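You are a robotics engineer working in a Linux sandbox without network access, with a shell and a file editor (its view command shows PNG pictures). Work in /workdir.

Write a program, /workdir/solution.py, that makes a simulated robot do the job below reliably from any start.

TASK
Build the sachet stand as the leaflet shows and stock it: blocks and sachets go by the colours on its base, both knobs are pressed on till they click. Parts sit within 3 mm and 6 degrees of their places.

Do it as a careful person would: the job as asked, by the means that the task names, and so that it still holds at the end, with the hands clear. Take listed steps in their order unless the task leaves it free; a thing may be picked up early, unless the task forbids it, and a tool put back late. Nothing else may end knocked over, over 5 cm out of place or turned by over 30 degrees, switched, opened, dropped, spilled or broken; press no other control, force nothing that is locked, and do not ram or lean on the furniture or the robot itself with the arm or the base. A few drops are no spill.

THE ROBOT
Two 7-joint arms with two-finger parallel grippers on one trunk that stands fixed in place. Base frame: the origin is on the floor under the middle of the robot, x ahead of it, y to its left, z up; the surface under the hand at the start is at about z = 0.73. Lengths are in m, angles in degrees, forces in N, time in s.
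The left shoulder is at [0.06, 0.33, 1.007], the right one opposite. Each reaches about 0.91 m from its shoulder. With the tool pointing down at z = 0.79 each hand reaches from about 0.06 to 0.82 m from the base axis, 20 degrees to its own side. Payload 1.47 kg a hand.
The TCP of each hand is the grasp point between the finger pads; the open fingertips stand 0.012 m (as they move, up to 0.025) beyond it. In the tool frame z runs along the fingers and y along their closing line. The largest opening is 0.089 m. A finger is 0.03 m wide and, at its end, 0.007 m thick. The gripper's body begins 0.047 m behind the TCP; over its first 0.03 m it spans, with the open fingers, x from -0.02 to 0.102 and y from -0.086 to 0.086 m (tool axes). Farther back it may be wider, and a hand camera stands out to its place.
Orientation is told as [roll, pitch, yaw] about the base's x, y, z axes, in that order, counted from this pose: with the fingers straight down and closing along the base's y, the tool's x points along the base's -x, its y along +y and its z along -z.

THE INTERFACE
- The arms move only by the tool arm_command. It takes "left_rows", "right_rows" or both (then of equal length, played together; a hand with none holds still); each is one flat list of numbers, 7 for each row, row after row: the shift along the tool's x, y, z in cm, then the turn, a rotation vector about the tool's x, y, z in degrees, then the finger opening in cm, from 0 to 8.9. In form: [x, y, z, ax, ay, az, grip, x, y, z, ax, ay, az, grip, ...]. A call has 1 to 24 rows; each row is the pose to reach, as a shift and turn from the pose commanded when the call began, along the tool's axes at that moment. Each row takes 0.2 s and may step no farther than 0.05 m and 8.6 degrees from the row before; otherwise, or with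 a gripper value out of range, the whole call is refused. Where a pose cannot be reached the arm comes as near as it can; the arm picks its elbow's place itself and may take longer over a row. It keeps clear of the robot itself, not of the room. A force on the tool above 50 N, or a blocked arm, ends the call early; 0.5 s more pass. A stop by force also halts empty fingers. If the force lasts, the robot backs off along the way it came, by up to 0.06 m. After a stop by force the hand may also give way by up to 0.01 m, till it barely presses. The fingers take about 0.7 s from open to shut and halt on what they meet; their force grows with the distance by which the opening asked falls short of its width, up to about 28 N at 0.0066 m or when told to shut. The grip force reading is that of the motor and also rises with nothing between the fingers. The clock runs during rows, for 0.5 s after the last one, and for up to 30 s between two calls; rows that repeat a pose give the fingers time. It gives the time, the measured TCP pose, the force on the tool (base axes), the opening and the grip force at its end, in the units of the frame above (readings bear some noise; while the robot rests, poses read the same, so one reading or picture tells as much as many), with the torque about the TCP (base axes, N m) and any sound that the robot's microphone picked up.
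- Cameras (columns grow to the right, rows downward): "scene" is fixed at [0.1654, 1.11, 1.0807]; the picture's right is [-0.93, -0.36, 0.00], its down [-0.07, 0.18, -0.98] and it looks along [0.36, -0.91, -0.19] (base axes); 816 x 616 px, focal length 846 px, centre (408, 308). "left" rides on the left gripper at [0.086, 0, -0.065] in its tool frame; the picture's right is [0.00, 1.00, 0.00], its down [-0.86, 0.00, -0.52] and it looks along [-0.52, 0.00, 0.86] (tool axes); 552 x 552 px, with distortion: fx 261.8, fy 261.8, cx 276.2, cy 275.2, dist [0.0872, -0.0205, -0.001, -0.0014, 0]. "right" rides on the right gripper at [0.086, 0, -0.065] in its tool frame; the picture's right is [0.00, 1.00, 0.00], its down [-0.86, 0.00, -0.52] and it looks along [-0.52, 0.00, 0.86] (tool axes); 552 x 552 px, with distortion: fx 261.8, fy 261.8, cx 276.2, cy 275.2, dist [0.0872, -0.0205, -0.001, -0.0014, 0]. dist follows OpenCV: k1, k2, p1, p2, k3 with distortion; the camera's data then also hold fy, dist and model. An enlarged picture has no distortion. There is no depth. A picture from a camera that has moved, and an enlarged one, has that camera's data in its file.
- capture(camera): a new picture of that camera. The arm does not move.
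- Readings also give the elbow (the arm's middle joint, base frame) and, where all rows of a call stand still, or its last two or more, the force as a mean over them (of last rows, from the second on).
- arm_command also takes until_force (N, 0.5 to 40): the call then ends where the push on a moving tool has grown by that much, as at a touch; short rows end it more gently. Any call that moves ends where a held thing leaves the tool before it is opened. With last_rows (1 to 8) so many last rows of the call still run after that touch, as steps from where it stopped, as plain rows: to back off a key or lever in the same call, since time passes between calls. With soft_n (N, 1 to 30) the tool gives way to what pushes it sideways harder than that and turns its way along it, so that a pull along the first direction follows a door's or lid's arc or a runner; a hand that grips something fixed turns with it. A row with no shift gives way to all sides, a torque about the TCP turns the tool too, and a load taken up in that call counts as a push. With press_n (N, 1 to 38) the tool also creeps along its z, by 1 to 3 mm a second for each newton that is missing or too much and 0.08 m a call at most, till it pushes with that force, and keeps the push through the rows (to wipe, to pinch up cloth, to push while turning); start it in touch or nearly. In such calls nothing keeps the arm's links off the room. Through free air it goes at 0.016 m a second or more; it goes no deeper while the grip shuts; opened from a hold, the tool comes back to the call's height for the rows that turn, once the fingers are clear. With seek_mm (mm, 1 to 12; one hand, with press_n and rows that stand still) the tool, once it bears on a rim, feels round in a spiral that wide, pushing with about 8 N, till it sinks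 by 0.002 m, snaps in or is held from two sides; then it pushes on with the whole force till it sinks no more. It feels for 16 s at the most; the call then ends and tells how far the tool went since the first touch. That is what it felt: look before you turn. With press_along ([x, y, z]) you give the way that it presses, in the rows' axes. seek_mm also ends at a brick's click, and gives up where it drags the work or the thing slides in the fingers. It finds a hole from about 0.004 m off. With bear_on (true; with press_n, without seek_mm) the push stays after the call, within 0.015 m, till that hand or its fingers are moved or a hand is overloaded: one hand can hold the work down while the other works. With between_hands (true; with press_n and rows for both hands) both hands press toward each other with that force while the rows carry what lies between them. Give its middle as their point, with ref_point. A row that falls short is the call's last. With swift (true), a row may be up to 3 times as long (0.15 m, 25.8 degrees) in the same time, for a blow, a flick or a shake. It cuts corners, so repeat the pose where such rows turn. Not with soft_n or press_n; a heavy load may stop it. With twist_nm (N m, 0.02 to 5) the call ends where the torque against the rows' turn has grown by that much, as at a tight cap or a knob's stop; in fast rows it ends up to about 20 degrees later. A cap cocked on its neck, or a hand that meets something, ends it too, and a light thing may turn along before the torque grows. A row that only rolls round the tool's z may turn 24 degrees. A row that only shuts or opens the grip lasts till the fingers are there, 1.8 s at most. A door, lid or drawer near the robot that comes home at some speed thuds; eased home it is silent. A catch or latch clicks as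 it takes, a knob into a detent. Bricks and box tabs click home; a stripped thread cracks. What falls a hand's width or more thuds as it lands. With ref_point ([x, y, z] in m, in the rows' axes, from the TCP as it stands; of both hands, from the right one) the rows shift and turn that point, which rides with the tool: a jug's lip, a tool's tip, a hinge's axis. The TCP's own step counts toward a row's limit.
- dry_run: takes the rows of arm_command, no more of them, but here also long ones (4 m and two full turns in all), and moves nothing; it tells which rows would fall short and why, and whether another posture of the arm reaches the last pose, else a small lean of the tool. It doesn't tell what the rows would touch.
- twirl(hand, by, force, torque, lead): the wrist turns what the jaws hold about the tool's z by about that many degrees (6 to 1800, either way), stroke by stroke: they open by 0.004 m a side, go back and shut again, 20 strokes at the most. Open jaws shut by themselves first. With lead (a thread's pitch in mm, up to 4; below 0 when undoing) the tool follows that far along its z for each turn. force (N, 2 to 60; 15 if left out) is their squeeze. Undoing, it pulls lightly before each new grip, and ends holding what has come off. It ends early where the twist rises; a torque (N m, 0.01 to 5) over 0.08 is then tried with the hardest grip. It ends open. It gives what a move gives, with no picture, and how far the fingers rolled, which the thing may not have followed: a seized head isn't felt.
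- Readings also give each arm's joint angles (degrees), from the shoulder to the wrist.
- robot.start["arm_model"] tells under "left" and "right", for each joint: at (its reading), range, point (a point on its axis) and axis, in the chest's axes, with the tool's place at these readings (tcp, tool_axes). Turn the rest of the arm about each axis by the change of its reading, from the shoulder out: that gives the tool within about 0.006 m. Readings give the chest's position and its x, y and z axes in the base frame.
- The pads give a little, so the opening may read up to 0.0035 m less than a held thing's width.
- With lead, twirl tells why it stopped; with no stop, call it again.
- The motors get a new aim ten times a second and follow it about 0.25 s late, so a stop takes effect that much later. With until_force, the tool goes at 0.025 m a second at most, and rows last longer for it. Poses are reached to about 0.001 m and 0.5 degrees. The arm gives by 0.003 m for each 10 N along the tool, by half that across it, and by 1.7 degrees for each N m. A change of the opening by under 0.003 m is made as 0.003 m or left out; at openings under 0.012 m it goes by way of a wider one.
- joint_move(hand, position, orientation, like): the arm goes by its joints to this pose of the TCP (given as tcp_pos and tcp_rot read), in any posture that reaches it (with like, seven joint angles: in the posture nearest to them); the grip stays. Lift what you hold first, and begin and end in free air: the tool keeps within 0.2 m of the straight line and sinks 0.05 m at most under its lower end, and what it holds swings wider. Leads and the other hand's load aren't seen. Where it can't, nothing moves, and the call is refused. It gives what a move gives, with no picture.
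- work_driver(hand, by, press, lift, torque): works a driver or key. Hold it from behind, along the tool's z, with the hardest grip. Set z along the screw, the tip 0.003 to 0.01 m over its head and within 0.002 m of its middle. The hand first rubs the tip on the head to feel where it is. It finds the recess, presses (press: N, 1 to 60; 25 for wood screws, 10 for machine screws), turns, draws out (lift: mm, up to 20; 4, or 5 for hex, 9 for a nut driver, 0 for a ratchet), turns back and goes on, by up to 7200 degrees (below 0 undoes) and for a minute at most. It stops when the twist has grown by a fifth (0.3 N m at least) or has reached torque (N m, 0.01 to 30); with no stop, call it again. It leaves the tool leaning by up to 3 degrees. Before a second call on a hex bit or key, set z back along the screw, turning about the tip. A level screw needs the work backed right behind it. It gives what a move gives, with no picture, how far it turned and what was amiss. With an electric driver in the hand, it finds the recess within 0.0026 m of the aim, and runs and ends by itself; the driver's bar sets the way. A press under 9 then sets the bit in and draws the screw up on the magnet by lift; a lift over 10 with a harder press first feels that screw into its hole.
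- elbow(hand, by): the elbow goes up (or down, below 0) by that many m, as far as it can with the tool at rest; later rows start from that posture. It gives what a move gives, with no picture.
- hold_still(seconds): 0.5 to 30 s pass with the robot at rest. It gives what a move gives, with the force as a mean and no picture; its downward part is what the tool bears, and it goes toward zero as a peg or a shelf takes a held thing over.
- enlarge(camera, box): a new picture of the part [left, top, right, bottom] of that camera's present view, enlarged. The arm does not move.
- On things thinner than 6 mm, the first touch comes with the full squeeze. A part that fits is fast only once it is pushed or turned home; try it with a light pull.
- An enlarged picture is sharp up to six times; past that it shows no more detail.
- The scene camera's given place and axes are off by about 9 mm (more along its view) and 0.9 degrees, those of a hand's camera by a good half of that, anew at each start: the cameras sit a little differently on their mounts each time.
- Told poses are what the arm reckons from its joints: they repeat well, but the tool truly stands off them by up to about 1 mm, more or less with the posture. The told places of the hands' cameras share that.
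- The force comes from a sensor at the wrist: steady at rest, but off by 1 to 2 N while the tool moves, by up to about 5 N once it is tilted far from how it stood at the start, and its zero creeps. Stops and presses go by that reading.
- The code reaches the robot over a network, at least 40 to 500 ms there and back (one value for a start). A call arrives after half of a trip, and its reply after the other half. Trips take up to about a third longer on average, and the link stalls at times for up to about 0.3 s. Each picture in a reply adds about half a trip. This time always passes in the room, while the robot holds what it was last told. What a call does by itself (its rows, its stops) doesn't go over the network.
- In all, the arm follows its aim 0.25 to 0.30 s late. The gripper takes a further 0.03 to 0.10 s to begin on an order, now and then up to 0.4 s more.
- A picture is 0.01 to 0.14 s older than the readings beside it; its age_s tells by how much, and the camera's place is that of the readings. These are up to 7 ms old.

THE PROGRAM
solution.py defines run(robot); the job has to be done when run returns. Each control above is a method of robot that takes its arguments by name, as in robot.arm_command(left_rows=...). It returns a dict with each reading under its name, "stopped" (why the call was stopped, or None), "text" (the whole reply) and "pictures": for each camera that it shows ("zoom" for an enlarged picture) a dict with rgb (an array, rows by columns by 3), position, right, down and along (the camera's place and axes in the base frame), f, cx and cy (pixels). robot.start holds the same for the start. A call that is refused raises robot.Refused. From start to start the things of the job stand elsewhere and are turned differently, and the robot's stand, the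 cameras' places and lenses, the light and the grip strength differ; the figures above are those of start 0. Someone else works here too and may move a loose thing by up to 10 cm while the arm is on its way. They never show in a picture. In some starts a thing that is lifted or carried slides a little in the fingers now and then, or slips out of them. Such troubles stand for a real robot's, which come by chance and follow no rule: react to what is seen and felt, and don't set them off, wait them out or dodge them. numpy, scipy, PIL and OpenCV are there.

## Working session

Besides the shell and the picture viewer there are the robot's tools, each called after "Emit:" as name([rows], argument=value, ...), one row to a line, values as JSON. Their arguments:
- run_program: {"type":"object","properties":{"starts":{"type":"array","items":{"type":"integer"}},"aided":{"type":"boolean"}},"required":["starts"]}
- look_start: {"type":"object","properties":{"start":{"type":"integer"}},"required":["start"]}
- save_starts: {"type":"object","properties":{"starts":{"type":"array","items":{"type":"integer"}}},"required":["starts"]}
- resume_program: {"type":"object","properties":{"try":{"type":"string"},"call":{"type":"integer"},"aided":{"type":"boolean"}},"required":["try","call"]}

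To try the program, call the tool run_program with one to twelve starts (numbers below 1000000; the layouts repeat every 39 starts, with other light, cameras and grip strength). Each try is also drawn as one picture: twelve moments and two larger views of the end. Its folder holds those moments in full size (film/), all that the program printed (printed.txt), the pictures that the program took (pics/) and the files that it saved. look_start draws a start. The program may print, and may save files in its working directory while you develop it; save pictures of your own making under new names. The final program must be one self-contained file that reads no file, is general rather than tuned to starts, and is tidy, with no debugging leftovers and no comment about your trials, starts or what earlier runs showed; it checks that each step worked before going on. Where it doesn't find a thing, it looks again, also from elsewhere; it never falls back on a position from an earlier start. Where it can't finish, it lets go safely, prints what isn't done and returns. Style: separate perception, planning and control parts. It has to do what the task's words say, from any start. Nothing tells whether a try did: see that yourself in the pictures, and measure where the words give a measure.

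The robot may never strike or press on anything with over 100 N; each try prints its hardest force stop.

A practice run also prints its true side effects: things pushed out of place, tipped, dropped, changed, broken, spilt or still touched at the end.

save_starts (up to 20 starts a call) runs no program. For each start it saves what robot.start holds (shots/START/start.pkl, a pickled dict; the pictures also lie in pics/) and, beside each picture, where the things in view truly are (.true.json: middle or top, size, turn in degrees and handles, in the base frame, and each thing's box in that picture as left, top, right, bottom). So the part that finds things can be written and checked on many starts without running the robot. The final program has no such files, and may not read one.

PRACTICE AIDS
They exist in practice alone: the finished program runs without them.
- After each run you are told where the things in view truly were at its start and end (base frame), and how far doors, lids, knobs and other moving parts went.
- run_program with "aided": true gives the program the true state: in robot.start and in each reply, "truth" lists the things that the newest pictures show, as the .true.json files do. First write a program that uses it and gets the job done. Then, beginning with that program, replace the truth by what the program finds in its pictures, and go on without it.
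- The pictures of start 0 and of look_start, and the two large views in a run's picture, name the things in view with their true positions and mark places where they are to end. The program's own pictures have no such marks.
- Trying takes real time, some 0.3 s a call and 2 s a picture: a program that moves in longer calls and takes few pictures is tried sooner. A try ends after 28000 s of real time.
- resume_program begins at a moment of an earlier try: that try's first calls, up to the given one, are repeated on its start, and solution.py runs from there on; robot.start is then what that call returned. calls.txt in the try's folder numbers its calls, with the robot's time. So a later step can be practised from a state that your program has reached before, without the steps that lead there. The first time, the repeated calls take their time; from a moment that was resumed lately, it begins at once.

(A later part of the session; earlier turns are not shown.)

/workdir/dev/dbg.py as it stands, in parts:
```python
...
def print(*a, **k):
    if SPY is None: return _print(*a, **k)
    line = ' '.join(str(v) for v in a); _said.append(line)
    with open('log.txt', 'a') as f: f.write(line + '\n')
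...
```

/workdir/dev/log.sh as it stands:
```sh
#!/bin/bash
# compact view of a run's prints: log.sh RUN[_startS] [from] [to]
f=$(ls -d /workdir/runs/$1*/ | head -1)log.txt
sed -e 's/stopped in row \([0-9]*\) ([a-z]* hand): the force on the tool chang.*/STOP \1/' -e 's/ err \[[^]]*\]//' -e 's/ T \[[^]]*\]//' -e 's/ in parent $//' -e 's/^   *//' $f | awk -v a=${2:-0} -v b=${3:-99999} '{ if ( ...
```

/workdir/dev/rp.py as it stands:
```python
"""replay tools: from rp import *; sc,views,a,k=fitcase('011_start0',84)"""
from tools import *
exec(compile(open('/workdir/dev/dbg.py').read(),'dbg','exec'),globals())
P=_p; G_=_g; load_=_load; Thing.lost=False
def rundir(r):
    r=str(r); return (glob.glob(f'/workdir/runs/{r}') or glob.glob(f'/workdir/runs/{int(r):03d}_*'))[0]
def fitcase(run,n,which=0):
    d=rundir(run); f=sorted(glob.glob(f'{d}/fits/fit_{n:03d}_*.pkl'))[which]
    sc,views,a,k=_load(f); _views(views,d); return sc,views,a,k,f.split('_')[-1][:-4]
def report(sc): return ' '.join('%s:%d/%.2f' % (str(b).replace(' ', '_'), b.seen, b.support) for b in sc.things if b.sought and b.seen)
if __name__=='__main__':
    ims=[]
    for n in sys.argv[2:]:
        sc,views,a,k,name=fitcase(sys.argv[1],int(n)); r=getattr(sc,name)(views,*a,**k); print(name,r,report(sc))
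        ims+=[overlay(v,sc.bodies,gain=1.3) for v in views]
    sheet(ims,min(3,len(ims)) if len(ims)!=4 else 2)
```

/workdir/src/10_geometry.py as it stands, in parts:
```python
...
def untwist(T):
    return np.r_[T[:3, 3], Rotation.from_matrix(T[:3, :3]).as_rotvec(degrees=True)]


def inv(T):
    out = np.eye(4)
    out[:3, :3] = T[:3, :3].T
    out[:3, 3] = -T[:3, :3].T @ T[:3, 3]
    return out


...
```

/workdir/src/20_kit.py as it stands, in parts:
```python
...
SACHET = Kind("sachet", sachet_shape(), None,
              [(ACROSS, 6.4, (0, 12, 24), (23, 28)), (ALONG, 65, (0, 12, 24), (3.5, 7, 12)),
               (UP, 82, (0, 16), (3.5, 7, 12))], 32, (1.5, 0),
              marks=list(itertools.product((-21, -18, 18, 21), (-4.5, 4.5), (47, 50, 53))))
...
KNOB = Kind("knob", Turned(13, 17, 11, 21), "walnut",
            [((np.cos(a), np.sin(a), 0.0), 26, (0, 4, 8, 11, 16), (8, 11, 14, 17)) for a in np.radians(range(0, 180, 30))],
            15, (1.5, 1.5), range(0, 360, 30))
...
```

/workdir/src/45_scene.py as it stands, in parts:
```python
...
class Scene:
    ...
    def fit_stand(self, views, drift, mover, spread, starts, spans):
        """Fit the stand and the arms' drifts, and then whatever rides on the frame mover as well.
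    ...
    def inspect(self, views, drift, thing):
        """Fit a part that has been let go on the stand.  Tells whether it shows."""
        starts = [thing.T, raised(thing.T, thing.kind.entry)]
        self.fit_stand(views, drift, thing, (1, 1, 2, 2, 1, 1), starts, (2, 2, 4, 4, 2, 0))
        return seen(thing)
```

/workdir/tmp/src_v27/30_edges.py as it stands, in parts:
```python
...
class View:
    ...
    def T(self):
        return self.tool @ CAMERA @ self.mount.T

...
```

Emit:
run_program(starts=[14,15,16,17,18,19,20,21,22,23,24,25])

```text
start 14: the program ran to its end; ended at 824 s after 463 calls; force stops 0; side effects: none; picture: runs/029_start14/film.png
truly, at the start (base frame, m): stand base middle [0.546, 0.013, 0.738], turned -90.0 degrees; end board middle [0.427, 0.222, 0.816], turned 0.0 degrees; side rail middle [0.495, 0.298, 0.755], turned 0.0 degrees; end board middle [0.563, 0.222, 0.816], turned 0.0 degrees; side rail middle [0.495, 0.26, 0.755], turned 0.0 degrees; top bar middle [0.405, 0.015, 0.736], turned -77.0 degrees; drinks sign middle [0.495, 0.184, 0.758], turned 0.0 degrees; sachet block middle [0.664, -0.111, 0.748], turned 57.0 degrees; lime sachet middle [0.48, -0.285, 0.775], turned -90.0 degrees; lime sachet middle [0.582, -0.285, 0.775], turned -90.0 degrees; sachet block middle [0.355, -0.156, 0.748], turned 3.0 degrees; cherry sachet middle [0.409, -0.285, 0.775], turned -90.0 degrees; cherry sachet middle [0.511, -0.285, 0.775], turned -90.0 degrees; sachet block middle [0.485, -0.18, 0.748], turned -134.0 degrees; plum sachet middle [0.443, -0.285, 0.775], turned -90.0 degrees; plum sachet middle [0.545, -0.285, 0.775], turned -90.0 degrees
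truly, at the end (base frame, m): stand base middle [0.545, 0.013, 0.738], turned -90.0 degrees; end board middle [0.547, -0.092, 0.817], turned 0.0 degrees; side rail middle [0.503, 0.013, 0.766], turned -90.0 degrees; end board middle [0.544, 0.119, 0.817], turned 0.0 degrees; side rail middle [0.587, 0.014, 0.766], turned -89.0 degrees; top bar middle [0.546, 0.013, 0.877], turned -89.0 degrees; drinks sign middle [0.546, 0.013, 0.899], turned -89.0 degrees; sachet block middle [0.545, 0.079, 0.759], turned -179.0 degrees; lime sachet middle [0.546, 0.064, 0.786], turned 1.0 degrees; lime sachet middle [0.545, 0.091, 0.786], turned 1.0 degrees; sachet block middle [0.545, 0.013, 0.759], turned 1.0 degrees; cherry sachet middle [0.546, -0.002, 0.786], turned 1.0 degrees; cherry sachet middle [0.545, 0.027, 0.786], turned 1.0 degrees; sachet block middle [0.546, -0.053, 0.759], turned -179.0 degrees; plum sachet middle [0.547, -0.068, 0.786], turned 1.0 degrees; plum sachet middle [0.546, -0.038, 0.786], turned 1.0 degrees
END calls 463 sim 824.2 real 911 waiting 540 | fitted 17

start 15: the program ran to its end; ended at 763 s after 462 calls; force stops 0; side effects: none; picture: runs/029_start15/film.png
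truly, at the start (base frame, m): stand base middle [0.601, -0.108, 0.738], turned -79.0 degrees; end board middle [0.527, 0.122, 0.816], turned 0.0 degrees; side rail middle [0.595, 0.198, 0.755], turned 0.0 degrees; end board middle [0.663, 0.122, 0.816], turned 0.0 degrees; side rail middle [0.595, 0.16, 0.755], turned 0.0 degrees; top bar middle [0.464, -0.104, 0.736], turned 102.0 degrees; drinks sign middle [0.595, 0.084, 0.758], turned 0.0 degrees; sachet block middle [0.738, -0.34, 0.748], turned -106.0 degrees; lime sachet middle [0.58, -0.385, 0.775], turned -90.0 degrees; lime sachet middle [0.682, -0.385, 0.775], turned -90.0 degrees; sachet block middle [0.499, -0.3, 0.748], turned 13.0 degrees; cherry sachet middle [0.509, -0.385, 0.775], turned -90.0 degrees; cherry sachet middle [0.611, -0.385, 0.775], turned -90.0 degrees; sachet block middle [0.614, -0.29, 0.748], turned -3.0 degrees; plum sachet middle [0.543, -0.385, 0.775], turned -90.0 degrees; plum sachet middle [0.645, -0.385, 0.775], turned -90.0 degrees
truly, at the end (base frame, m): stand base middle [0.601, -0.108, 0.738], turned -79.0 degrees; end board middle [0.581, -0.005, 0.817], turned 11.0 degrees; side rail middle [0.559, -0.117, 0.766], turned -79.0 degrees; end board middle [0.621, -0.211, 0.817], turned 11.0 degrees; side rail middle [0.642, -0.101, 0.766], turned -79.0 degrees; top bar middle [0.601, -0.108, 0.877], turned 101.0 degrees; drinks sign middle [0.6, -0.107, 0.898], turned 101.0 degrees; sachet block middle [0.589, -0.043, 0.759], turned 11.0 degrees; lime sachet middle [0.591, -0.057, 0.786], turned 11.0 degrees; lime sachet middle [0.586, -0.028, 0.786], turned 11.0 degrees; sachet block middle [0.601, -0.108, 0.759], turned 11.0 degrees; cherry sachet middle [0.604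, -0.121, 0.786], turned 11.0 degrees; cherry sachet middle [0.599, -0.093, 0.786], turned 11.0 degrees; sachet block middle [0.613, -0.173, 0.759], turned 11.0 degrees; plum sachet middle [0.615, -0.184, 0.786], turned 11.0 degrees; plum sachet middle [0.61, -0.158, 0.786], turned 11.0 degrees
END calls 462 sim 763.0 real 877 waiting 535 | fitted 17

start 16: the program ran to its end; ended at 805 s after 467 calls; force stops 0; side effects: none; picture: runs/029_start16/film.png
truly, at the start (base frame, m): stand base middle [0.554, -0.083, 0.738], turned -79.0 degrees; end board middle [0.477, 0.122, 0.816], turned 0.0 degrees; side rail middle [0.545, 0.198, 0.755], turned 0.0 degrees; end board middle [0.613, 0.122, 0.816], turned 0.0 degrees; side rail middle [0.545, 0.16, 0.755], turned 0.0 degrees; top bar middle [0.387, -0.091, 0.736], turned -86.0 degrees; drinks sign middle [0.545, 0.084, 0.758], turned 0.0 degrees; sachet block middle [0.721, -0.263, 0.748], turned 0.0 degrees; lime sachet middle [0.53, -0.385, 0.775], turned -90.0 degrees; lime sachet middle [0.632, -0.385, 0.775], turned -90.0 degrees; sachet block middle [0.393, -0.369, 0.748], turned -17.0 degrees; cherry sachet middle [0.459, -0.385, 0.775], turned -90.0 degrees; cherry sachet middle [0.561, -0.385, 0.775], turned -90.0 degrees; sachet block middle [0.604, -0.277, 0.748], turned 9.0 degrees; plum sachet middle [0.493, -0.385, 0.775], turned -90.0 degrees; plum sachet middle [0.595, -0.385, 0.775], turned -90.0 degrees
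truly, at the end (base frame, m): stand base middle [0.554, -0.083, 0.738], turned -79.0 degrees; end board middle [0.535, 0.019, 0.817], turned 11.0 degrees; side rail middle [0.513, -0.091, 0.766], turned -79.0 degrees; end board middle [0.574, -0.187, 0.817], turned 11.0 degrees; side rail middle [0.595, -0.076, 0.766], turned -79.0 degrees; top bar middle [0.554, -0.084, 0.877], turned -79.0 degrees; drinks sign middle [0.554, -0.083, 0.898], turned 101.0 degrees; sachet block middle [0.542, -0.018, 0.759], turned -169.0 degrees; lime sachet middle [0.545, -0.032, 0.786], turned 11.0 degrees; lime sachet middle [0.541, -0.006, 0.786], turned 11.0 degrees; sachet block middle [0.555, -0.083, 0.759], turned 11.0 degrees; cherry sachet middle [0.557, -0.098, 0.786], turned 11.0 degrees; cherry sachet middle [0.553, -0.071, 0.786], turned 11.0 degrees; sachet block middle [0.567, -0.148, 0.759], turned -169.0 degrees; plum sachet middle [0.569, -0.16, 0.786], turned 11.0 degrees; plum sachet middle [0.565, -0.134, 0.786], turned 11.0 degrees
END calls 467 sim 805.3 real 913 waiting 526 | fitted 17

start 17: the program ran to its end; ended at 753 s after 460 calls; force stops 0; side effects: none; picture: runs/029_start17/film.png
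truly, at the start (base frame, m): stand base middle [0.56, -0.047, 0.738], turned -87.0 degrees; end board middle [0.477, 0.172, 0.816], turned 0.0 degrees; side rail middle [0.545, 0.248, 0.755], turned 0.0 degrees; end board middle [0.613, 0.172, 0.816], turned 0.0 degrees; side rail middle [0.545, 0.21, 0.755], turned 0.0 degrees; top bar middle [0.406, -0.027, 0.736], turned 81.0 degrees; drinks sign middle [0.545, 0.134, 0.758], turned 0.0 degrees; sachet block middle [0.732, -0.272, 0.748], turned 178.0 degrees; lime sachet middle [0.53, -0.335, 0.775], turned -90.0 degrees; lime sachet middle [0.632, -0.335, 0.775], turned -90.0 degrees; sachet block middle [0.416, -0.215, 0.748], turned -77.0 degrees; cherry sachet middle [0.459, -0.335, 0.775], turned -90.0 degrees; cherry sachet middle [0.561, -0.335, 0.775], turned -90.0 degrees; sachet block middle [0.53, -0.239, 0.748], turned 123.0 degrees; plum sachet middle [0.493, -0.335, 0.775], turned -90.0 degrees; plum sachet middle [0.595, -0.335, 0.775], turned -90.0 degrees
truly, at the end (base frame, m): stand base middle [0.56, -0.047, 0.738], turned -87.0 degrees; end board middle [0.566, -0.152, 0.817], turned 3.0 degrees; side rail middle [0.518, -0.049, 0.766], turned -87.0 degrees; end board middle [0.555, 0.058, 0.817], turned 3.0 degrees; side rail middle [0.602, -0.045, 0.766], turned -87.0 degrees; top bar middle [0.56, -0.047, 0.877], turned 93.0 degrees; drinks sign middle [0.56, -0.047, 0.898], turned -86.0 degrees; sachet block middle [0.557, 0.019, 0.759], turned -176.0 degrees; lime sachet middle [0.558, 0.004, 0.786], turned 4.0 degrees; lime sachet middle [0.557, 0.032, 0.786], turned 4.0 degrees; sachet block middle [0.56, -0.047, 0.759], turned 4.0 degrees; cherry sachet middle [0.561, -0.061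, 0.786], turned 4.0 degrees; cherry sachet middle [0.56, -0.035, 0.786], turned 4.0 degrees; sachet block middle [0.564, -0.113, 0.759], turned 3.0 degrees; plum sachet middle [0.565, -0.128, 0.786], turned 3.0 degrees; plum sachet middle [0.564, -0.099, 0.786], turned 3.0 degrees
END calls 460 sim 752.9 real 888 waiting 495 | fitted 17

start 18: the program ran to its end; ended at 1025 s after 544 calls; force stops 0; side effects: none; picture: runs/029_start18/film.png
truly, at the start (base frame, m): stand base middle [0.571, 0.048, 0.738], turned -87.0 degrees; end board middle [0.527, 0.272, 0.816], turned 0.0 degrees; side rail middle [0.595, 0.348, 0.755], turned 0.0 degrees; end board middle [0.663, 0.272, 0.816], turned 0.0 degrees; side rail middle [0.595, 0.31, 0.755], turned 0.0 degrees; top bar middle [0.437, 0.129, 0.736], turned 86.0 degrees; drinks sign middle [0.595, 0.234, 0.758], turned 0.0 degrees; sachet block middle [0.757, -0.162, 0.748], turned 175.0 degrees; lime sachet middle [0.58, -0.235, 0.775], turned -90.0 degrees; lime sachet middle [0.682, -0.235, 0.775], turned -90.0 degrees; sachet block middle [0.464, -0.148, 0.748], turned -156.0 degrees; cherry sachet middle [0.509, -0.235, 0.775], turned -90.0 degrees; cherry sachet middle [0.611, -0.235, 0.775], turned -90.0 degrees; sachet block middle [0.584, -0.136, 0.748], turned -20.0 degrees; plum sachet middle [0.543, -0.235, 0.775], turned -90.0 degrees; plum sachet middle [0.645, -0.235, 0.775], turned -90.0 degrees
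truly, at the end (base frame, m): stand base middle [0.571, 0.049, 0.738], turned -87.0 degrees; end board middle [0.576, -0.057, 0.817], turned 3.0 degrees; side rail middle [0.529, 0.046, 0.766], turned -87.0 degrees; end board middle [0.567, 0.153, 0.817], turned 3.0 degrees; side rail middle [0.613, 0.05, 0.766], turned -87.0 degrees; top bar middle [0.571, 0.048, 0.877], turned -87.0 degrees; drinks sign middle [0.571, 0.048, 0.898], turned -87.0 degrees; sachet block middle [0.568, 0.114, 0.759], turned -177.0 degrees; lime sachet middle [0.568, 0.102, 0.786], turned -177.0 degrees; lime sachet middle [0.567, 0.126, 0.786], turned -177.0 degrees; sachet block middle [0.572, 0.049, 0.759], turned -177.0 degrees; cherry sachet middle [0.572, 0.037, 0.786], turned 3.0 degrees; cherry sachet middle [0.572, 0.064, 0.786], turned 3.0 degrees; sachet block middle [0.574, -0.017, 0.759], turned 3.0 degrees; plum sachet middle [0.575, -0.03, 0.786], turned 3.0 degrees; plum sachet middle [0.573, -0.002, 0.786], turned 3.0 degrees
the top bar slipped out of the fingers; the knob is not where it was; END calls 544 sim 1025.3 real 1118 waiting 602 | fitted 17

start 19: the program ran to its end; ended at 767 s after 468 calls; force stops 0; side effects: none; picture: runs/029_start19/film.png
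truly, at the start (base frame, m): stand base middle [0.631, -0.042, 0.738], turned -89.0 degrees; end board middle [0.527, 0.172, 0.816], turned 0.0 degrees; side rail middle [0.595, 0.248, 0.755], turned 0.0 degrees; end board middle [0.663, 0.172, 0.816], turned 0.0 degrees; side rail middle [0.595, 0.21, 0.755], turned 0.0 degrees; top bar middle [0.485, -0.033, 0.736], turned -82.0 degrees; drinks sign middle [0.595, 0.134, 0.758], turned 0.0 degrees; sachet block middle [0.743, -0.242, 0.748], turned -107.0 degrees; lime sachet middle [0.58, -0.335, 0.775], turned -90.0 degrees; lime sachet middle [0.682, -0.335, 0.775], turned -90.0 degrees; sachet block middle [0.496, -0.214, 0.748], turned -8.0 degrees; cherry sachet middle [0.509, -0.335, 0.775], turned -90.0 degrees; cherry sachet middle [0.611, -0.335, 0.775], turned -90.0 degrees; sachet block middle [0.593, -0.247, 0.748], turned 7.0 degrees; plum sachet middle [0.543, -0.335, 0.775], turned -90.0 degrees; plum sachet middle [0.645, -0.335, 0.775], turned -90.0 degrees
truly, at the end (base frame, m): stand base middle [0.63, -0.042, 0.738], turned -89.0 degrees; end board middle [0.632, -0.147, 0.817], turned 1.0 degrees; side rail middle [0.588, -0.043, 0.766], turned -89.0 degrees; end board middle [0.628, 0.063, 0.817], turned 1.0 degrees; side rail middle [0.672, -0.041, 0.766], turned -89.0 degrees; top bar middle [0.631, -0.042, 0.877], turned -89.0 degrees; drinks sign middle [0.63, -0.042, 0.898], turned -89.0 degrees; sachet block middle [0.628, 0.025, 0.759], turned 2.0 degrees; lime sachet middle [0.629, 0.01, 0.786], turned 2.0 degrees; lime sachet middle [0.628, 0.037, 0.786], turned 2.0 degrees; sachet block middle [0.63, -0.041, 0.759], turned 1.0 degrees; cherry sachet middle [0.63, -0.054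, 0.786], turned 1.0 degrees; cherry sachet middle [0.63, -0.027, 0.786], turned 1.0 degrees; sachet block middle [0.631, -0.108, 0.759], turned 1.0 degrees; plum sachet middle [0.632, -0.123, 0.786], turned 1.0 degrees; plum sachet middle [0.631, -0.093, 0.786], turned 1.0 degrees
END calls 468 sim 766.6 real 863 waiting 516 | fitted 17

start 20: the program ran to its end; ended at 848 s after 469 calls; force stops 0; side effects: none; picture: runs/029_start20/film.png
truly, at the start (base frame, m): stand base middle [0.495, 0.041, 0.738], turned -99.0 degrees; end board middle [0.427, 0.272, 0.816], turned 0.0 degrees; side rail middle [0.495, 0.348, 0.755], turned 0.0 degrees; end board middle [0.563, 0.272, 0.816], turned 0.0 degrees; side rail middle [0.495, 0.31, 0.755], turned 0.0 degrees; top bar middle [0.355, 0.074, 0.736], turned -88.0 degrees; drinks sign middle [0.495, 0.234, 0.758], turned 0.0 degrees; sachet block middle [0.65, -0.152, 0.748], turned 119.0 degrees; lime sachet middle [0.48, -0.235, 0.775], turned -90.0 degrees; lime sachet middle [0.582, -0.235, 0.775], turned -90.0 degrees; sachet block middle [0.351, -0.159, 0.748], turned -108.0 degrees; cherry sachet middle [0.409, -0.235, 0.775], turned -90.0 degrees; cherry sachet middle [0.511, -0.235, 0.775], turned -90.0 degrees; sachet block middle [0.45, -0.147, 0.748], turned -10.0 degrees; plum sachet middle [0.443, -0.235, 0.775], turned -90.0 degrees; plum sachet middle [0.545, -0.235, 0.775], turned -90.0 degrees
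truly, at the end (base frame, m): stand base middle [0.495, 0.041, 0.738], turned -99.0 degrees; end board middle [0.48, -0.063, 0.817], turned -9.0 degrees; side rail middle [0.454, 0.047, 0.766], turned 82.0 degrees; end board middle [0.511, 0.145, 0.817], turned -9.0 degrees; side rail middle [0.536, 0.035, 0.766], turned 81.0 degrees; top bar middle [0.495, 0.041, 0.877], turned -99.0 degrees; drinks sign middle [0.496, 0.041, 0.898], turned -99.0 degrees; sachet block middle [0.505, 0.107, 0.759], turned 172.0 degrees; lime sachet middle [0.503, 0.092, 0.786], turned -8.0 degrees; lime sachet middle [0.507, 0.119, 0.786], turned -8.0 degrees; sachet block middle [0.495, 0.041, 0.759], turned 172.0 degrees; cherry sachet middle [0.493, 0.027, 0.786], turned -8.0 degrees; cherry sachet middle [0.498, 0.056, 0.786], turned -8.0 degrees; sachet block middle [0.486, -0.025, 0.759], turned -9.0 degrees; plum sachet middle [0.483, -0.04, 0.786], turned -9.0 degrees; plum sachet middle [0.489, -0.013, 0.786], turned -9.0 degrees
the sign slipped out of the fingers; END calls 469 sim 847.5 real 957 waiting 541 | fitted 17

start 21: the program ran to its end; ended at 983 s after 551 calls; force stops 0; side effects: none; picture: runs/029_start21/film.png
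truly, at the start (base frame, m): stand base middle [0.672, -0.03, 0.738], turned -96.0 degrees; end board middle [0.577, 0.172, 0.816], turned 0.0 degrees; side rail middle [0.645, 0.248, 0.755], turned 0.0 degrees; end board middle [0.713, 0.172, 0.816], turned 0.0 degrees; side rail middle [0.645, 0.21, 0.755], turned 0.0 degrees; top bar middle [0.543, -0.013, 0.736], turned 101.0 degrees; drinks sign middle [0.645, 0.134, 0.758], turned 0.0 degrees; sachet block middle [0.812, -0.206, 0.748], turned 97.0 degrees; lime sachet middle [0.63, -0.335, 0.775], turned -90.0 degrees; lime sachet middle [0.732, -0.335, 0.775], turned -90.0 degrees; sachet block middle [0.513, -0.22, 0.748], turned -160.0 degrees; cherry sachet middle [0.559, -0.335, 0.775], turned -90.0 degrees; cherry sachet middle [0.661, -0.335, 0.775], turned -90.0 degrees; sachet block middle [0.631, -0.218, 0.748], turned -18.0 degrees; plum sachet middle [0.593, -0.335, 0.775], turned -90.0 degrees; plum sachet middle [0.695, -0.335, 0.775], turned -90.0 degrees
truly, at the end (base frame, m): stand base middle [0.672, -0.03, 0.738], turned -96.0 degrees; end board middle [0.661, -0.135, 0.817], turned -6.0 degrees; side rail middle [0.63, -0.026, 0.766], turned -96.0 degrees; end board middle [0.682, 0.074, 0.817], turned -6.0 degrees; side rail middle [0.713, -0.035, 0.766], turned -96.0 degrees; top bar middle [0.671, -0.03, 0.877], turned 84.0 degrees; drinks sign middle [0.671, -0.03, 0.898], turned -95.0 degrees; sachet block middle [0.678, 0.036, 0.759], turned 175.0 degrees; lime sachet middle [0.677, 0.023, 0.786], turned -5.0 degrees; lime sachet middle [0.679, 0.05, 0.786], turned 174.0 degrees; sachet block middle [0.672, -0.03, 0.759], turned -5.0 degrees; cherry sachet middle [0.671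, -0.044, 0.786], turned -5.0 degrees; cherry sachet middle [0.673, -0.015, 0.786], turned -5.0 degrees; sachet block middle [0.666, -0.095, 0.759], turned -6.0 degrees; plum sachet middle [0.664, -0.108, 0.786], turned -6.0 degrees; plum sachet middle [0.667, -0.083, 0.786], turned -6.0 degrees
the blue sachet slipped out of the fingers; the top bar slipped out of the fingers; END calls 551 sim 982.6 real 1073 waiting 606 | fitted 17

start 22: the program ran to its end; ended at 779 s after 491 calls; force stops 0; side effects: none; picture: runs/029_start22/film.png
truly, at the start (base frame, m): stand base middle [0.549, -0.036, 0.738], turned -91.0 degrees; end board middle [0.477, 0.172, 0.816], turned 0.0 degrees; side rail middle [0.545, 0.248, 0.755], turned 0.0 degrees; end board middle [0.613, 0.172, 0.816], turned 0.0 degrees; side rail middle [0.545, 0.21, 0.755], turned 0.0 degrees; top bar middle [0.401, -0.05, 0.736], turned 105.0 degrees; drinks sign middle [0.545, 0.134, 0.758], turned 0.0 degrees; sachet block middle [0.694, -0.27, 0.748], turned 120.0 degrees; lime sachet middle [0.53, -0.335, 0.775], turned -90.0 degrees; lime sachet middle [0.632, -0.335, 0.775], turned -90.0 degrees; sachet block middle [0.444, -0.244, 0.748], turned 2.0 degrees; cherry sachet middle [0.459, -0.335, 0.775], turned -90.0 degrees; cherry sachet middle [0.561, -0.335, 0.775], turned -90.0 degrees; sachet block middle [0.577, -0.239, 0.748], turned 8.0 degrees; plum sachet middle [0.493, -0.335, 0.775], turned -90.0 degrees; plum sachet middle [0.595, -0.335, 0.775], turned -90.0 degrees
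truly, at the end (base frame, m): stand base middle [0.549, -0.036, 0.738], turned -91.0 degrees; end board middle [0.547, -0.141, 0.817], turned -1.0 degrees; side rail middle [0.506, -0.036, 0.766], turned -91.0 degrees; end board middle [0.55, 0.069, 0.817], turned -1.0 degrees; side rail middle [0.59, -0.037, 0.766], turned -91.0 degrees; top bar middle [0.548, -0.036, 0.877], turned 89.0 degrees; drinks sign middle [0.547, -0.036, 0.898], turned -91.0 degrees; sachet block middle [0.55, 0.031, 0.759], turned 179.0 degrees; lime sachet middle [0.55, 0.016, 0.786], turned 179.0 degrees; lime sachet middle [0.55, 0.046, 0.786], turned -1.0 degrees; sachet block middle [0.549, -0.035, 0.759], turned 0.0 degrees; cherry sachet middle [0.549, -0.048, 0.786], turned 0.0 degrees; cherry sachet middle [0.549, -0.024, 0.786], turned 0.0 degrees; sachet block middle [0.548, -0.102, 0.759], turned 0.0 degrees; plum sachet middle [0.548, -0.114, 0.786], turned 0.0 degrees; plum sachet middle [0.549, -0.089, 0.786], turned 0.0 degrees
the side rail does not sit right; the side rail does not sit right; END calls 491 sim 779.3 real 919 waiting 511 | fitted 17

start 23: the program ran to its end; ended at 862 s after 469 calls; force stops 0; side effects: none; picture: runs/029_start23/film.png
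truly, at the start (base frame, m): stand base middle [0.606, 0.049, 0.738], turned -98.0 degrees; end board middle [0.527, 0.272, 0.816], turned 0.0 degrees; side rail middle [0.595, 0.348, 0.755], turned 0.0 degrees; end board middle [0.663, 0.272, 0.816], turned 0.0 degrees; side rail middle [0.595, 0.31, 0.755], turned 0.0 degrees; top bar middle [0.449, 0.046, 0.736], turned -87.0 degrees; drinks sign middle [0.595, 0.234, 0.758], turned 0.0 degrees; sachet block middle [0.767, -0.142, 0.748], turned -13.0 degrees; lime sachet middle [0.579, -0.235, 0.775], turned -90.0 degrees; lime sachet middle [0.681, -0.235, 0.775], turned -90.0 degrees; sachet block middle [0.462, -0.138, 0.748], turned 87.0 degrees; cherry sachet middle [0.509, -0.235, 0.775], turned -90.0 degrees; cherry sachet middle [0.611, -0.235, 0.775], turned -90.0 degrees; sachet block middle [0.652, -0.14, 0.748], turned 10.0 degrees; plum sachet middle [0.543, -0.235, 0.775], turned -90.0 degrees; plum sachet middle [0.645, -0.235, 0.775], turned -90.0 degrees
truly, at the end (base frame, m): stand base middle [0.606, 0.049, 0.738], turned -98.0 degrees; end board middle [0.591, -0.055, 0.817], turned -8.0 degrees; side rail middle [0.565, 0.056, 0.766], turned 82.0 degrees; end board middle [0.622, 0.154, 0.817], turned -8.0 degrees; side rail middle [0.648, 0.044, 0.766], turned 82.0 degrees; top bar middle [0.607, 0.049, 0.877], turned -98.0 degrees; drinks sign middle [0.607, 0.049, 0.899], turned -98.0 degrees; sachet block middle [0.616, 0.114, 0.759], turned -8.0 degrees; lime sachet middle [0.614, 0.101, 0.786], turned 172.0 degrees; lime sachet middle [0.619, 0.129, 0.786], turned 172.0 degrees; sachet block middle [0.606, 0.049, 0.759], turned 172.0 degrees; cherry sachet middle [0.604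, 0.038, 0.786], turned 172.0 degrees; cherry sachet middle [0.609, 0.064, 0.786], turned 172.0 degrees; sachet block middle [0.597, -0.016, 0.759], turned -8.0 degrees; plum sachet middle [0.595, -0.031, 0.786], turned -8.0 degrees; plum sachet middle [0.599, -0.004, 0.786], turned 172.0 degrees
END calls 469 sim 862.1 real 920 waiting 546 | fitted 17

start 24: the program ran to its end; ended at 704 s after 452 calls; force stops 0; side effects: none; picture: runs/029_start24/film.png
truly, at the start (base frame, m): stand base middle [0.551, 0.1, 0.738], turned -96.0 degrees; end board middle [0.477, 0.322, 0.816], turned 0.0 degrees; side rail middle [0.545, 0.398, 0.755], turned 0.0 degrees; end board middle [0.613, 0.322, 0.816], turned 0.0 degrees; side rail middle [0.545, 0.36, 0.755], turned 0.0 degrees; top bar middle [0.428, 0.094, 0.736], turned -100.0 degrees; drinks sign middle [0.545, 0.284, 0.758], turned 0.0 degrees; sachet block middle [0.715, -0.169, 0.748], turned -113.0 degrees; lime sachet middle [0.529, -0.185, 0.775], turned -90.0 degrees; lime sachet middle [0.631, -0.185, 0.775], turned -90.0 degrees; sachet block middle [0.436, -0.091, 0.748], turned 97.0 degrees; cherry sachet middle [0.459, -0.185, 0.775], turned -90.0 degrees; cherry sachet middle [0.561, -0.185, 0.775], turned -90.0 degrees; sachet block middle [0.615, -0.094, 0.748], turned 74.0 degrees; plum sachet middle [0.493, -0.185, 0.775], turned -90.0 degrees; plum sachet middle [0.595, -0.185, 0.775], turned -90.0 degrees
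truly, at the end (base frame, m): stand base middle [0.551, 0.1, 0.738], turned -96.0 degrees; end board middle [0.54, -0.004, 0.817], turned -6.0 degrees; side rail middle [0.592, 0.095, 0.766], turned -96.0 degrees; end board middle [0.562, 0.205, 0.817], turned -6.0 degrees; side rail middle [0.509, 0.104, 0.766], turned -96.0 degrees; top bar middle [0.551, 0.1, 0.877], turned 84.0 degrees; drinks sign middle [0.55, 0.099, 0.898], turned -96.0 degrees; sachet block middle [0.557, 0.167, 0.759], turned -6.0 degrees; lime sachet middle [0.556, 0.155, 0.786], turned 174.0 degrees; lime sachet middle [0.559, 0.18, 0.786], turned 175.0 degrees; sachet block middle [0.55, 0.1, 0.759], turned 174.0 degrees; cherry sachet middle [0.549, 0.085, 0.786], turned 174.0 degrees; cherry sachet middle [0.552, 0.113, 0.786], turned 174.0 degrees; sachet block middle [0.544, 0.034, 0.759], turned -6.0 degrees; plum sachet middle [0.543, 0.021, 0.786], turned -5.0 degrees; plum sachet middle [0.546, 0.049, 0.786], turned -6.0 degrees
END calls 452 sim 703.4 real 884 waiting 481 | fitted 17

start 25: the program ran to its end; ended at 892 s after 515 calls; force stops 0; side effects: none; picture: runs/029_start25/film.png
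truly, at the start (base frame, m): stand base middle [0.556, -0.032, 0.738], turned -95.0 degrees; end board middle [0.477, 0.172, 0.816], turned 0.0 degrees; side rail middle [0.545, 0.248, 0.755], turned 0.0 degrees; end board middle [0.613, 0.172, 0.816], turned 0.0 degrees; side rail middle [0.545, 0.21, 0.755], turned 0.0 degrees; top bar middle [0.411, -0.048, 0.736], turned -90.0 degrees; drinks sign middle [0.545, 0.134, 0.758], turned 0.0 degrees; sachet block middle [0.715, -0.235, 0.748], turned 172.0 degrees; lime sachet middle [0.53, -0.335, 0.775], turned -90.0 degrees; lime sachet middle [0.632, -0.335, 0.775], turned -90.0 degrees; sachet block middle [0.42, -0.218, 0.748], turned -5.0 degrees; cherry sachet middle [0.459, -0.335, 0.775], turned -90.0 degrees; cherry sachet middle [0.561, -0.335, 0.775], turned -90.0 degrees; sachet block middle [0.545, -0.222, 0.748], turned -28.0 degrees; plum sachet middle [0.493, -0.335, 0.775], turned -90.0 degrees; plum sachet middle [0.595, -0.335, 0.775], turned -90.0 degrees
truly, at the end (base frame, m): stand base middle [0.556, -0.032, 0.738], turned -95.0 degrees; end board middle [0.547, -0.137, 0.817], turned -5.0 degrees; side rail middle [0.514, -0.028, 0.766], turned 85.0 degrees; end board middle [0.565, 0.073, 0.817], turned -5.0 degrees; side rail middle [0.598, -0.035, 0.766], turned -95.0 degrees; top bar middle [0.556, -0.032, 0.877], turned -95.0 degrees; drinks sign middle [0.639, 0.19, 0.747], turned -36.0 degrees; sachet block middle [0.562, 0.034, 0.759], turned 175.0 degrees; lime sachet middle [0.561, 0.019, 0.786], turned -5.0 degrees; lime sachet middle [0.564, 0.046, 0.786], turned -5.0 degrees; sachet block middle [0.556, -0.032, 0.759], turned -5.0 degrees; cherry sachet middle [0.555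, -0.044, 0.786], turned -5.0 degrees; cherry sachet middle [0.557, -0.02, 0.786], turned -5.0 degrees; sachet block middle [0.55, -0.098, 0.759], turned -5.0 degrees; plum sachet middle [0.549, -0.11, 0.786], turned -5.0 degrees; plum sachet middle [0.551, -0.085, 0.786], turned -4.0 degrees
the sign slipped out of the fingers; the sign was not between the fingers; the sign was not between the fingers; Stopped: no hand can fetch the sign.  Not done: sign.; END calls 515 sim 891.8 real 963 waiting 562 | fitted 16
```

```bash
cd /workdir; dev/log.sh 029_start25 440 | cut -c1-200; echo; grep -n "sit right" runs/029_start22/log.txt
```

```text
fit_457_recover 5.8s  True
at (626.1 182.2 747.3 | -86.7 30.5 -29.6)
== #457 797s sign left tilt 1 w47 bite 3 at (-14 -22 24) z(0.00 1.00 0.00) open 65 cost 6.5 sites 1 (0.3s)
fit_459_locate 0.0s sign:150/1.00 True
at (627.4 181.3 747.5 | -86.7 30.4 -29.5)
fit_461_locate 0.0s sign:155/0.92 True
at (627.6 181.3 747.7 | -86.7 30.5 -29.5)
#462 811s l [630.9 209.4 770.1] F [-1.0, 0.4, 0.0] w 0.0648  
#463 shut w 0.0 f 18.6 F [-0.5  0.7  6.1]
the sign was not between the fingers
-- #465 817s search sign from [642.14 199.7  747.48] (0.0s)
fit_485_recover 5.6s  True
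at (619.4 168.6 746.9 | 35.3 105.6 107.4)
== #485 838s sign left tilt 1 w47 bite 3 at (14 22 24) z(0.00 -1.00 0.00) open 65 cost 6.6 sites 1 (0.3s)
fit_487_locate 0.0s sign:144/0.99 True
at (621.1 168.0 747.2 | 35.2 105.7 107.5)
fit_489_locate 0.0s sign:150/0.97 True
at (621.4 167.6 747.4 | 35.2 105.7 107.5)
#490 851s l [623.  194.3 770.8] F [-0.1, 0.1, 0.0] w 0.0648  
#491 shut w 0.0 f 18.9 F [-0.6 -1.1  5. ]
the sign was not between the fingers
-- #493 857s search sign from [635.3  186.49 747.72] (0.0s)
fit_513_recover 5.5s  True
at (625.0 170.9 746.5 | -85.3 28.4 -28.2)
Stopped: no hand can fetch the sign.  Not done: sign.
END calls 515 sim 891.8 real 963 waiting 562

240:the side rail does not sit right
264:the side rail does not sit right
```

View /workdir/runs/029_start25/film.png

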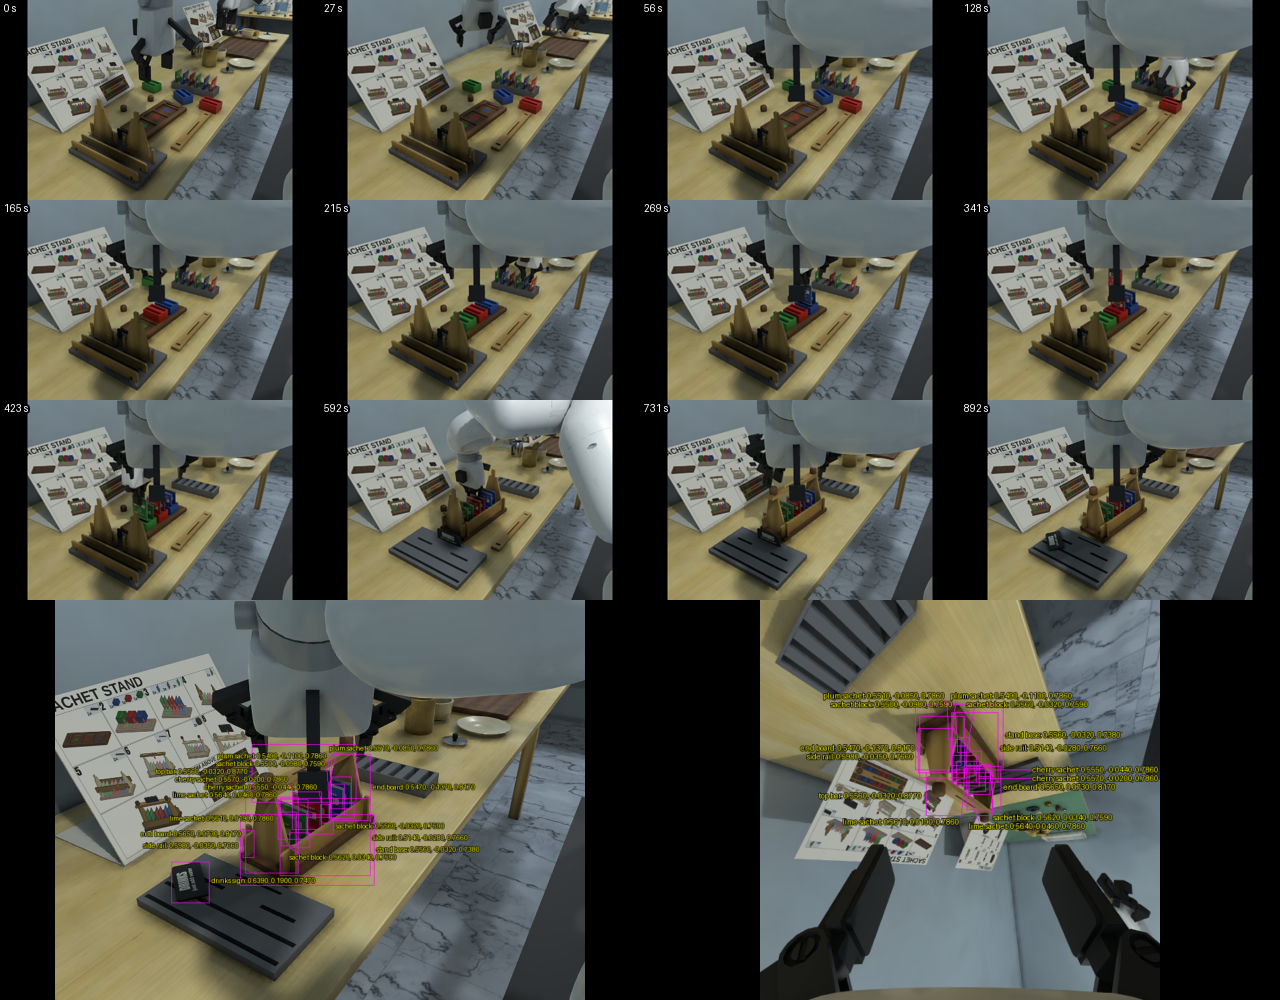

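```bash
cd /workdir && sed -n 222,275p runs/029_start22/log.txt | cut -c1-210; grep -c "heard.*snap" runs/029_*/log.txt | tr '\n' ' '
```

```text
   fit_282_locate 0.2s rack_of_boards:302/0.90 sign:153/0.86 side_rail:136/1.00 side_rail:194/1.00 True
      at (544.2 248.3 735.0 | 0.7 0.0 -0.0) in parent (0.1 58.1 5.0 | 0.8 0.0 -0.1)
   fit_284_locate 0.1s rack_of_boards:277/0.94 sign:60/0.97 side_rail:113/1.00 side_rail:190/1.00 True
      at (543.9 248.6 734.9 | 0.9 0.0 0.0) in parent (-0.0 58.4 5.0 | 0.9 -0.0 -0.1)
   #285 465s l [514.3 248.4 792.6] F [0.0, -0.1, -0.2] w 0.0239  
   #286 shut w 6.1 f 26.6 F [-0.4 -0.5 -0.1]
   #287 469s l [514.8 248.7 847.3] F [-0.3, -0.1, -0.6] w 0.0061  
-- #287 469s insert left tilt 5 open/drop (18, 3) cost 1.4 (0.2s)
   fit_292_measure 4.3s base:616/0.79 end_board:400/0.88 end_board:294/0.84 side_rail:787/0.94 red_block:325/0.89 green_block:207/0.88 blue_block:344/0.96 True
      miss (-0.3 0.1 75.4 | 0.6 -0.3 -0.0) hold (0.2 -0.5 -1.0 | 0.6 0.4 0.1) drift (-0.5 -0.2 0.9 | 0.1 -0.1 -0.1) (0.1 -0.0 -0.7 | 0.1 0.0 0.0) base (548.8 -35.6 730.0 | -0.0 0.0 89.4)
   #293 481s l [507.   -4.6 858.4] F [-0.2, -0.3, -0.5] w 0.0061  
   fit_299_measure 3.7s base:959/0.84 end_board:565/0.89 end_board:234/0.81 side_rail:938/0.95 red_block:546/0.82 green_block:213/0.80 blue_block:496/0.77 True
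      miss (0.3 -0.4 54.5 | -0.0 -0.3 0.0) hold (0.4 -0.3 -0.9 | 0.5 0.3 0.0) drift (-0.7 -0.3 0.7 | 0.1 -0.1 -0.1) (0.3 -0.1 -0.9 | 0.1 -0.0 0.0) base (548.8 -35.7 730.0 | -0.0 0.0 89.5)
   #300 489s l [507.4  -4.5 808.7] F [0.3, -0.1, -0.4] w 0.0061  
   #301 490s l [507.3  -4.3 807.3] F [-0.1, -0.2, -0.2] w 0.0061  
      low (-0.1 -0.1 3.4 | -0.0 -0.2 -0.0)
   fit_306_inspect 1.8s base:617/0.74 end_board:492/0.90 end_board:242/0.82 side_rail:519/0.93 red_block:169/0.91 green_block:89/0.99 blue_block:101/0.91 True
      at (507.2 -32.9 743.9 | 0.6 -0.1 -90.4) in parent (2.7 40.9 13.9 | 0.5 -0.7 -179.9)
the side rail does not sit right
-- #306 493s search side rail from [507.03 -32.98 763.93] (0.0s)
   fit_327_recover 20.7s  True
      at (507.1 -35.3 745.3 | 1.8 -1.9 -90.5) in parent 
fitted: side rail
== #327 523s side rail left tilt 5 w6 bite 9 at (-30 0 57) z(-0.09 0.00 -1.00) open 24 cost 4.4 sites 2 (2.7s)
   fit_330_locate 0.1s rack_of_boards:363/0.94 sign:153/0.83 side_rail:179/1.00 True
      at (544.4 210.2 735.1 | 0.2 0.0 0.0) in parent (0.2 19.3 5.0 | 0.2 0.0 -0.1)
   fit_332_locate 0.2s rack_of_boards:306/0.85 sign:151/0.87 side_rail:174/0.99 True
      at (544.6 210.1 735.4 | 0.2 -0.0 0.0) in parent (0.2 19.3 5.0 | 0.3 -0.0 -0.1)
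   #333 547s l [515.  210.8 793.4] F [-0.3, -0.1, -0.3] w 0.0236  
   #334 shut w 6.1 f 26.4 F [-0.3  0.   0. ]
   #335 551s l [515.1 210.7 847.9] F [-0.3, -0.3, -0.5] w 0.0061  
-- #335 551s insert left tilt 5 open/drop (18, 3) cost 1.7 (0.2s)
   fit_340_measure 2.0s base:375/0.78 end_board:540/0.89 end_board:259/0.84 side_rail:631/0.92 side_rail:467/0.93 red_block:151/0.95 green_block:33/0.97 blue_block:225/0.95 True
      miss (0.4 -0.4 75.0 | -0.2 0.1 -0.2) hold (0.6 -0.5 -0.9 | -0.0 -0.0 0.1) drift (-0.5 0.3 1.1 | 0.1 -0.1 -0.0) (-0.2 -0.3 -1.4 | -0.0 0.1 0.1) base (548.9 -35.4 730.0 | -0.0 0.0 89.5)
   #341 562s l [591.7  -4.8 859.2] F [-0.3, 0.0, -0.6] w 0.0061  
   fit_347_measure 1.5s base:555/0.78 end_board:575/0.93 end_board:426/0.89 side_rail:685/0.93 side_rail:611/0.90 red_block:268/0.89 green_block:44/0.95 blue_block:390/0.95 True
      miss (-0.5 0.5 54.5 | -0.2 -0.3 0.4) hold (0.2 -0.4 -0.2 | -0.1 -0.2 0.1) drift (-0.6 -0.4 0.3 | 0.0 0.0 -0.1) (-0.1 0.0 -1.3 | 0.0 0.1 0.0) base (548.9 -35.6 730.0 | -0.0 0.0 89.5)
   #348 570s l [591.1  -5.6 809.3] F [-0.2, -0.2, -0.5] w 0.0061  
   #349 571s l [590.8  -5.5 806.7] F [-0.3, -0.2, -0.3] w 0.0061  
      low (0.0 -0.3 1.9 | 0.0 -0.1 0.1)
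   fit_354_inspect 2.2s base:486/0.84 end_board:562/0.87 end_board:209/0.85 side_rail:354/0.95 side_rail:490/0.94 red_block:178/0.92 green_block:45/1.00 blue_block:121/0.95 True
      at (591.7 -34.7 749.1 | 2.9 -0.1 -90.4) in parent (1.5 -43.1 19.1 | 2.8 -3.0 -179.8)
the side rail does not sit right
-- #354 574s search side rail from [591.08 -35.33 769.11] (0.0s)
   fit_377_recover 18.5s  True
      at (589.6 -35.6 745.7 | -0.2 0.3 -90.4) in parent 
fitted: side rail
== #377 606s top bar right tilt 0 w30 bite 10 at (0 0 26) z(-0.00 0.00 -1.00) open 48 cost 1.4 sites 2 (0.2s)
   fit_379_locate 0.1s top_bar:407/0.91 True
      at (400.3 -49.6 730.3 | -0.0 0.0 105.3) in parent 
   fit_381_locate 0.1s top_bar:396/0.94 True
      at (400.5 -49.5 730.5 | -0.0 0.0 105.4) in parent 
   #382 623s r [400.9 -50.  755.4] F [-0.5, -0.7, -0.4] w 0.0479  
   #383 shut w 30.0 f 27.1 F [-0.3 -0.4 -0.1]
runs/029_start14/log.txt:2 runs/029_start15/log.txt:2 runs/029_start16/log.txt:2 runs/029_start17/log.txt:2 runs/029_start18/log.txt:2 runs/029_start19/log.txt:2 runs/029_start20/log.txt:2 runs/029_start21/log.txt:2 runs/029_start22/log.txt:2 runs/029_start23/log.txt:2 runs/029_start24/log.txt:2 runs/029_start25/log.txt:2 
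```

```bash
cd /workdir && cat > tmp/a.py <<'E'
from rp import *
import collections
res=collections.defaultdict(list)
for run in ('029_start22','029_start14','029_start18','029_start21'):
    for f in sorted(glob.glob(f'runs/{run}/fits/*inspect.pkl')):
        n=int(f.split('fit_')[-1][:3]); sc,views,a,k,name=fitcase(run,n); drift,th=a
        if th.kind in (SACHET,KNOB): continue
        T0=th.T.copy(); sc.fit_stand(views,drift,th,th.kind.slack,[],(0,)*6); s1=th.support; d1=untwist(inv(T0)@th.T)
        sc,views,a,k,name=fitcase(run,n); drift,th=a; sc.inspect(views,drift,th)
        res[th.kind.name].append('%.2f/%.2f(%.1f)'%(s1,th.support,np.abs(untwist(inv(T0)@th.T)[:3]).max()))
for k,v in res.items(): print(k,' '.join(v))
E
./py tmp/a.py
```

```text
block 0.99/0.99(0.3) 0.99/0.99(0.3) 0.99/1.00(0.4) 0.99/0.99(0.2) 0.99/0.99(0.7) 1.00/1.00(0.3) 0.99/0.99(0.2) 0.99/0.99(0.3) 0.99/0.99(0.4) 0.97/0.97(0.6) 1.00/1.00(0.1) 1.00/1.00(0.3)
end board 0.93/0.93(0.3) 0.84/0.84(0.5) 0.90/0.90(0.9) 0.89/0.89(0.3) 0.92/0.93(0.5) 0.88/0.89(0.5) 0.90/0.90(0.7) 0.78/0.78(0.3)
side rail 0.65/0.93(2.3) 0.89/0.95(3.1) 0.97/0.96(0.3) 0.98/0.98(0.7) 0.94/0.94(0.5) 0.95/0.96(0.5) 0.91/0.90(1.4) 0.94/0.94(0.6)
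top bar 0.97/0.97(0.7) 0.97/0.97(0.5) 0.97/0.96(0.9) 0.99/0.99(0.5)
sign 0.91/0.91(0.6) 0.84/0.84(0.4) 0.88/0.88(0.3) 0.88/0.88(0.3)
```

```bash
cd /workdir && ./py dev/rp.py 029_start22 306 354
```

```text
inspect True base:617/0.74 end_board:492/0.90 end_board:242/0.82 side_rail:519/0.93 red_block:169/0.91 green_block:89/0.99 blue_block:101/0.91
inspect True base:486/0.84 end_board:562/0.87 end_board:209/0.85 side_rail:354/0.95 side_rail:490/0.94 red_block:178/0.92 green_block:45/1.00 blue_block:121/0.95
```

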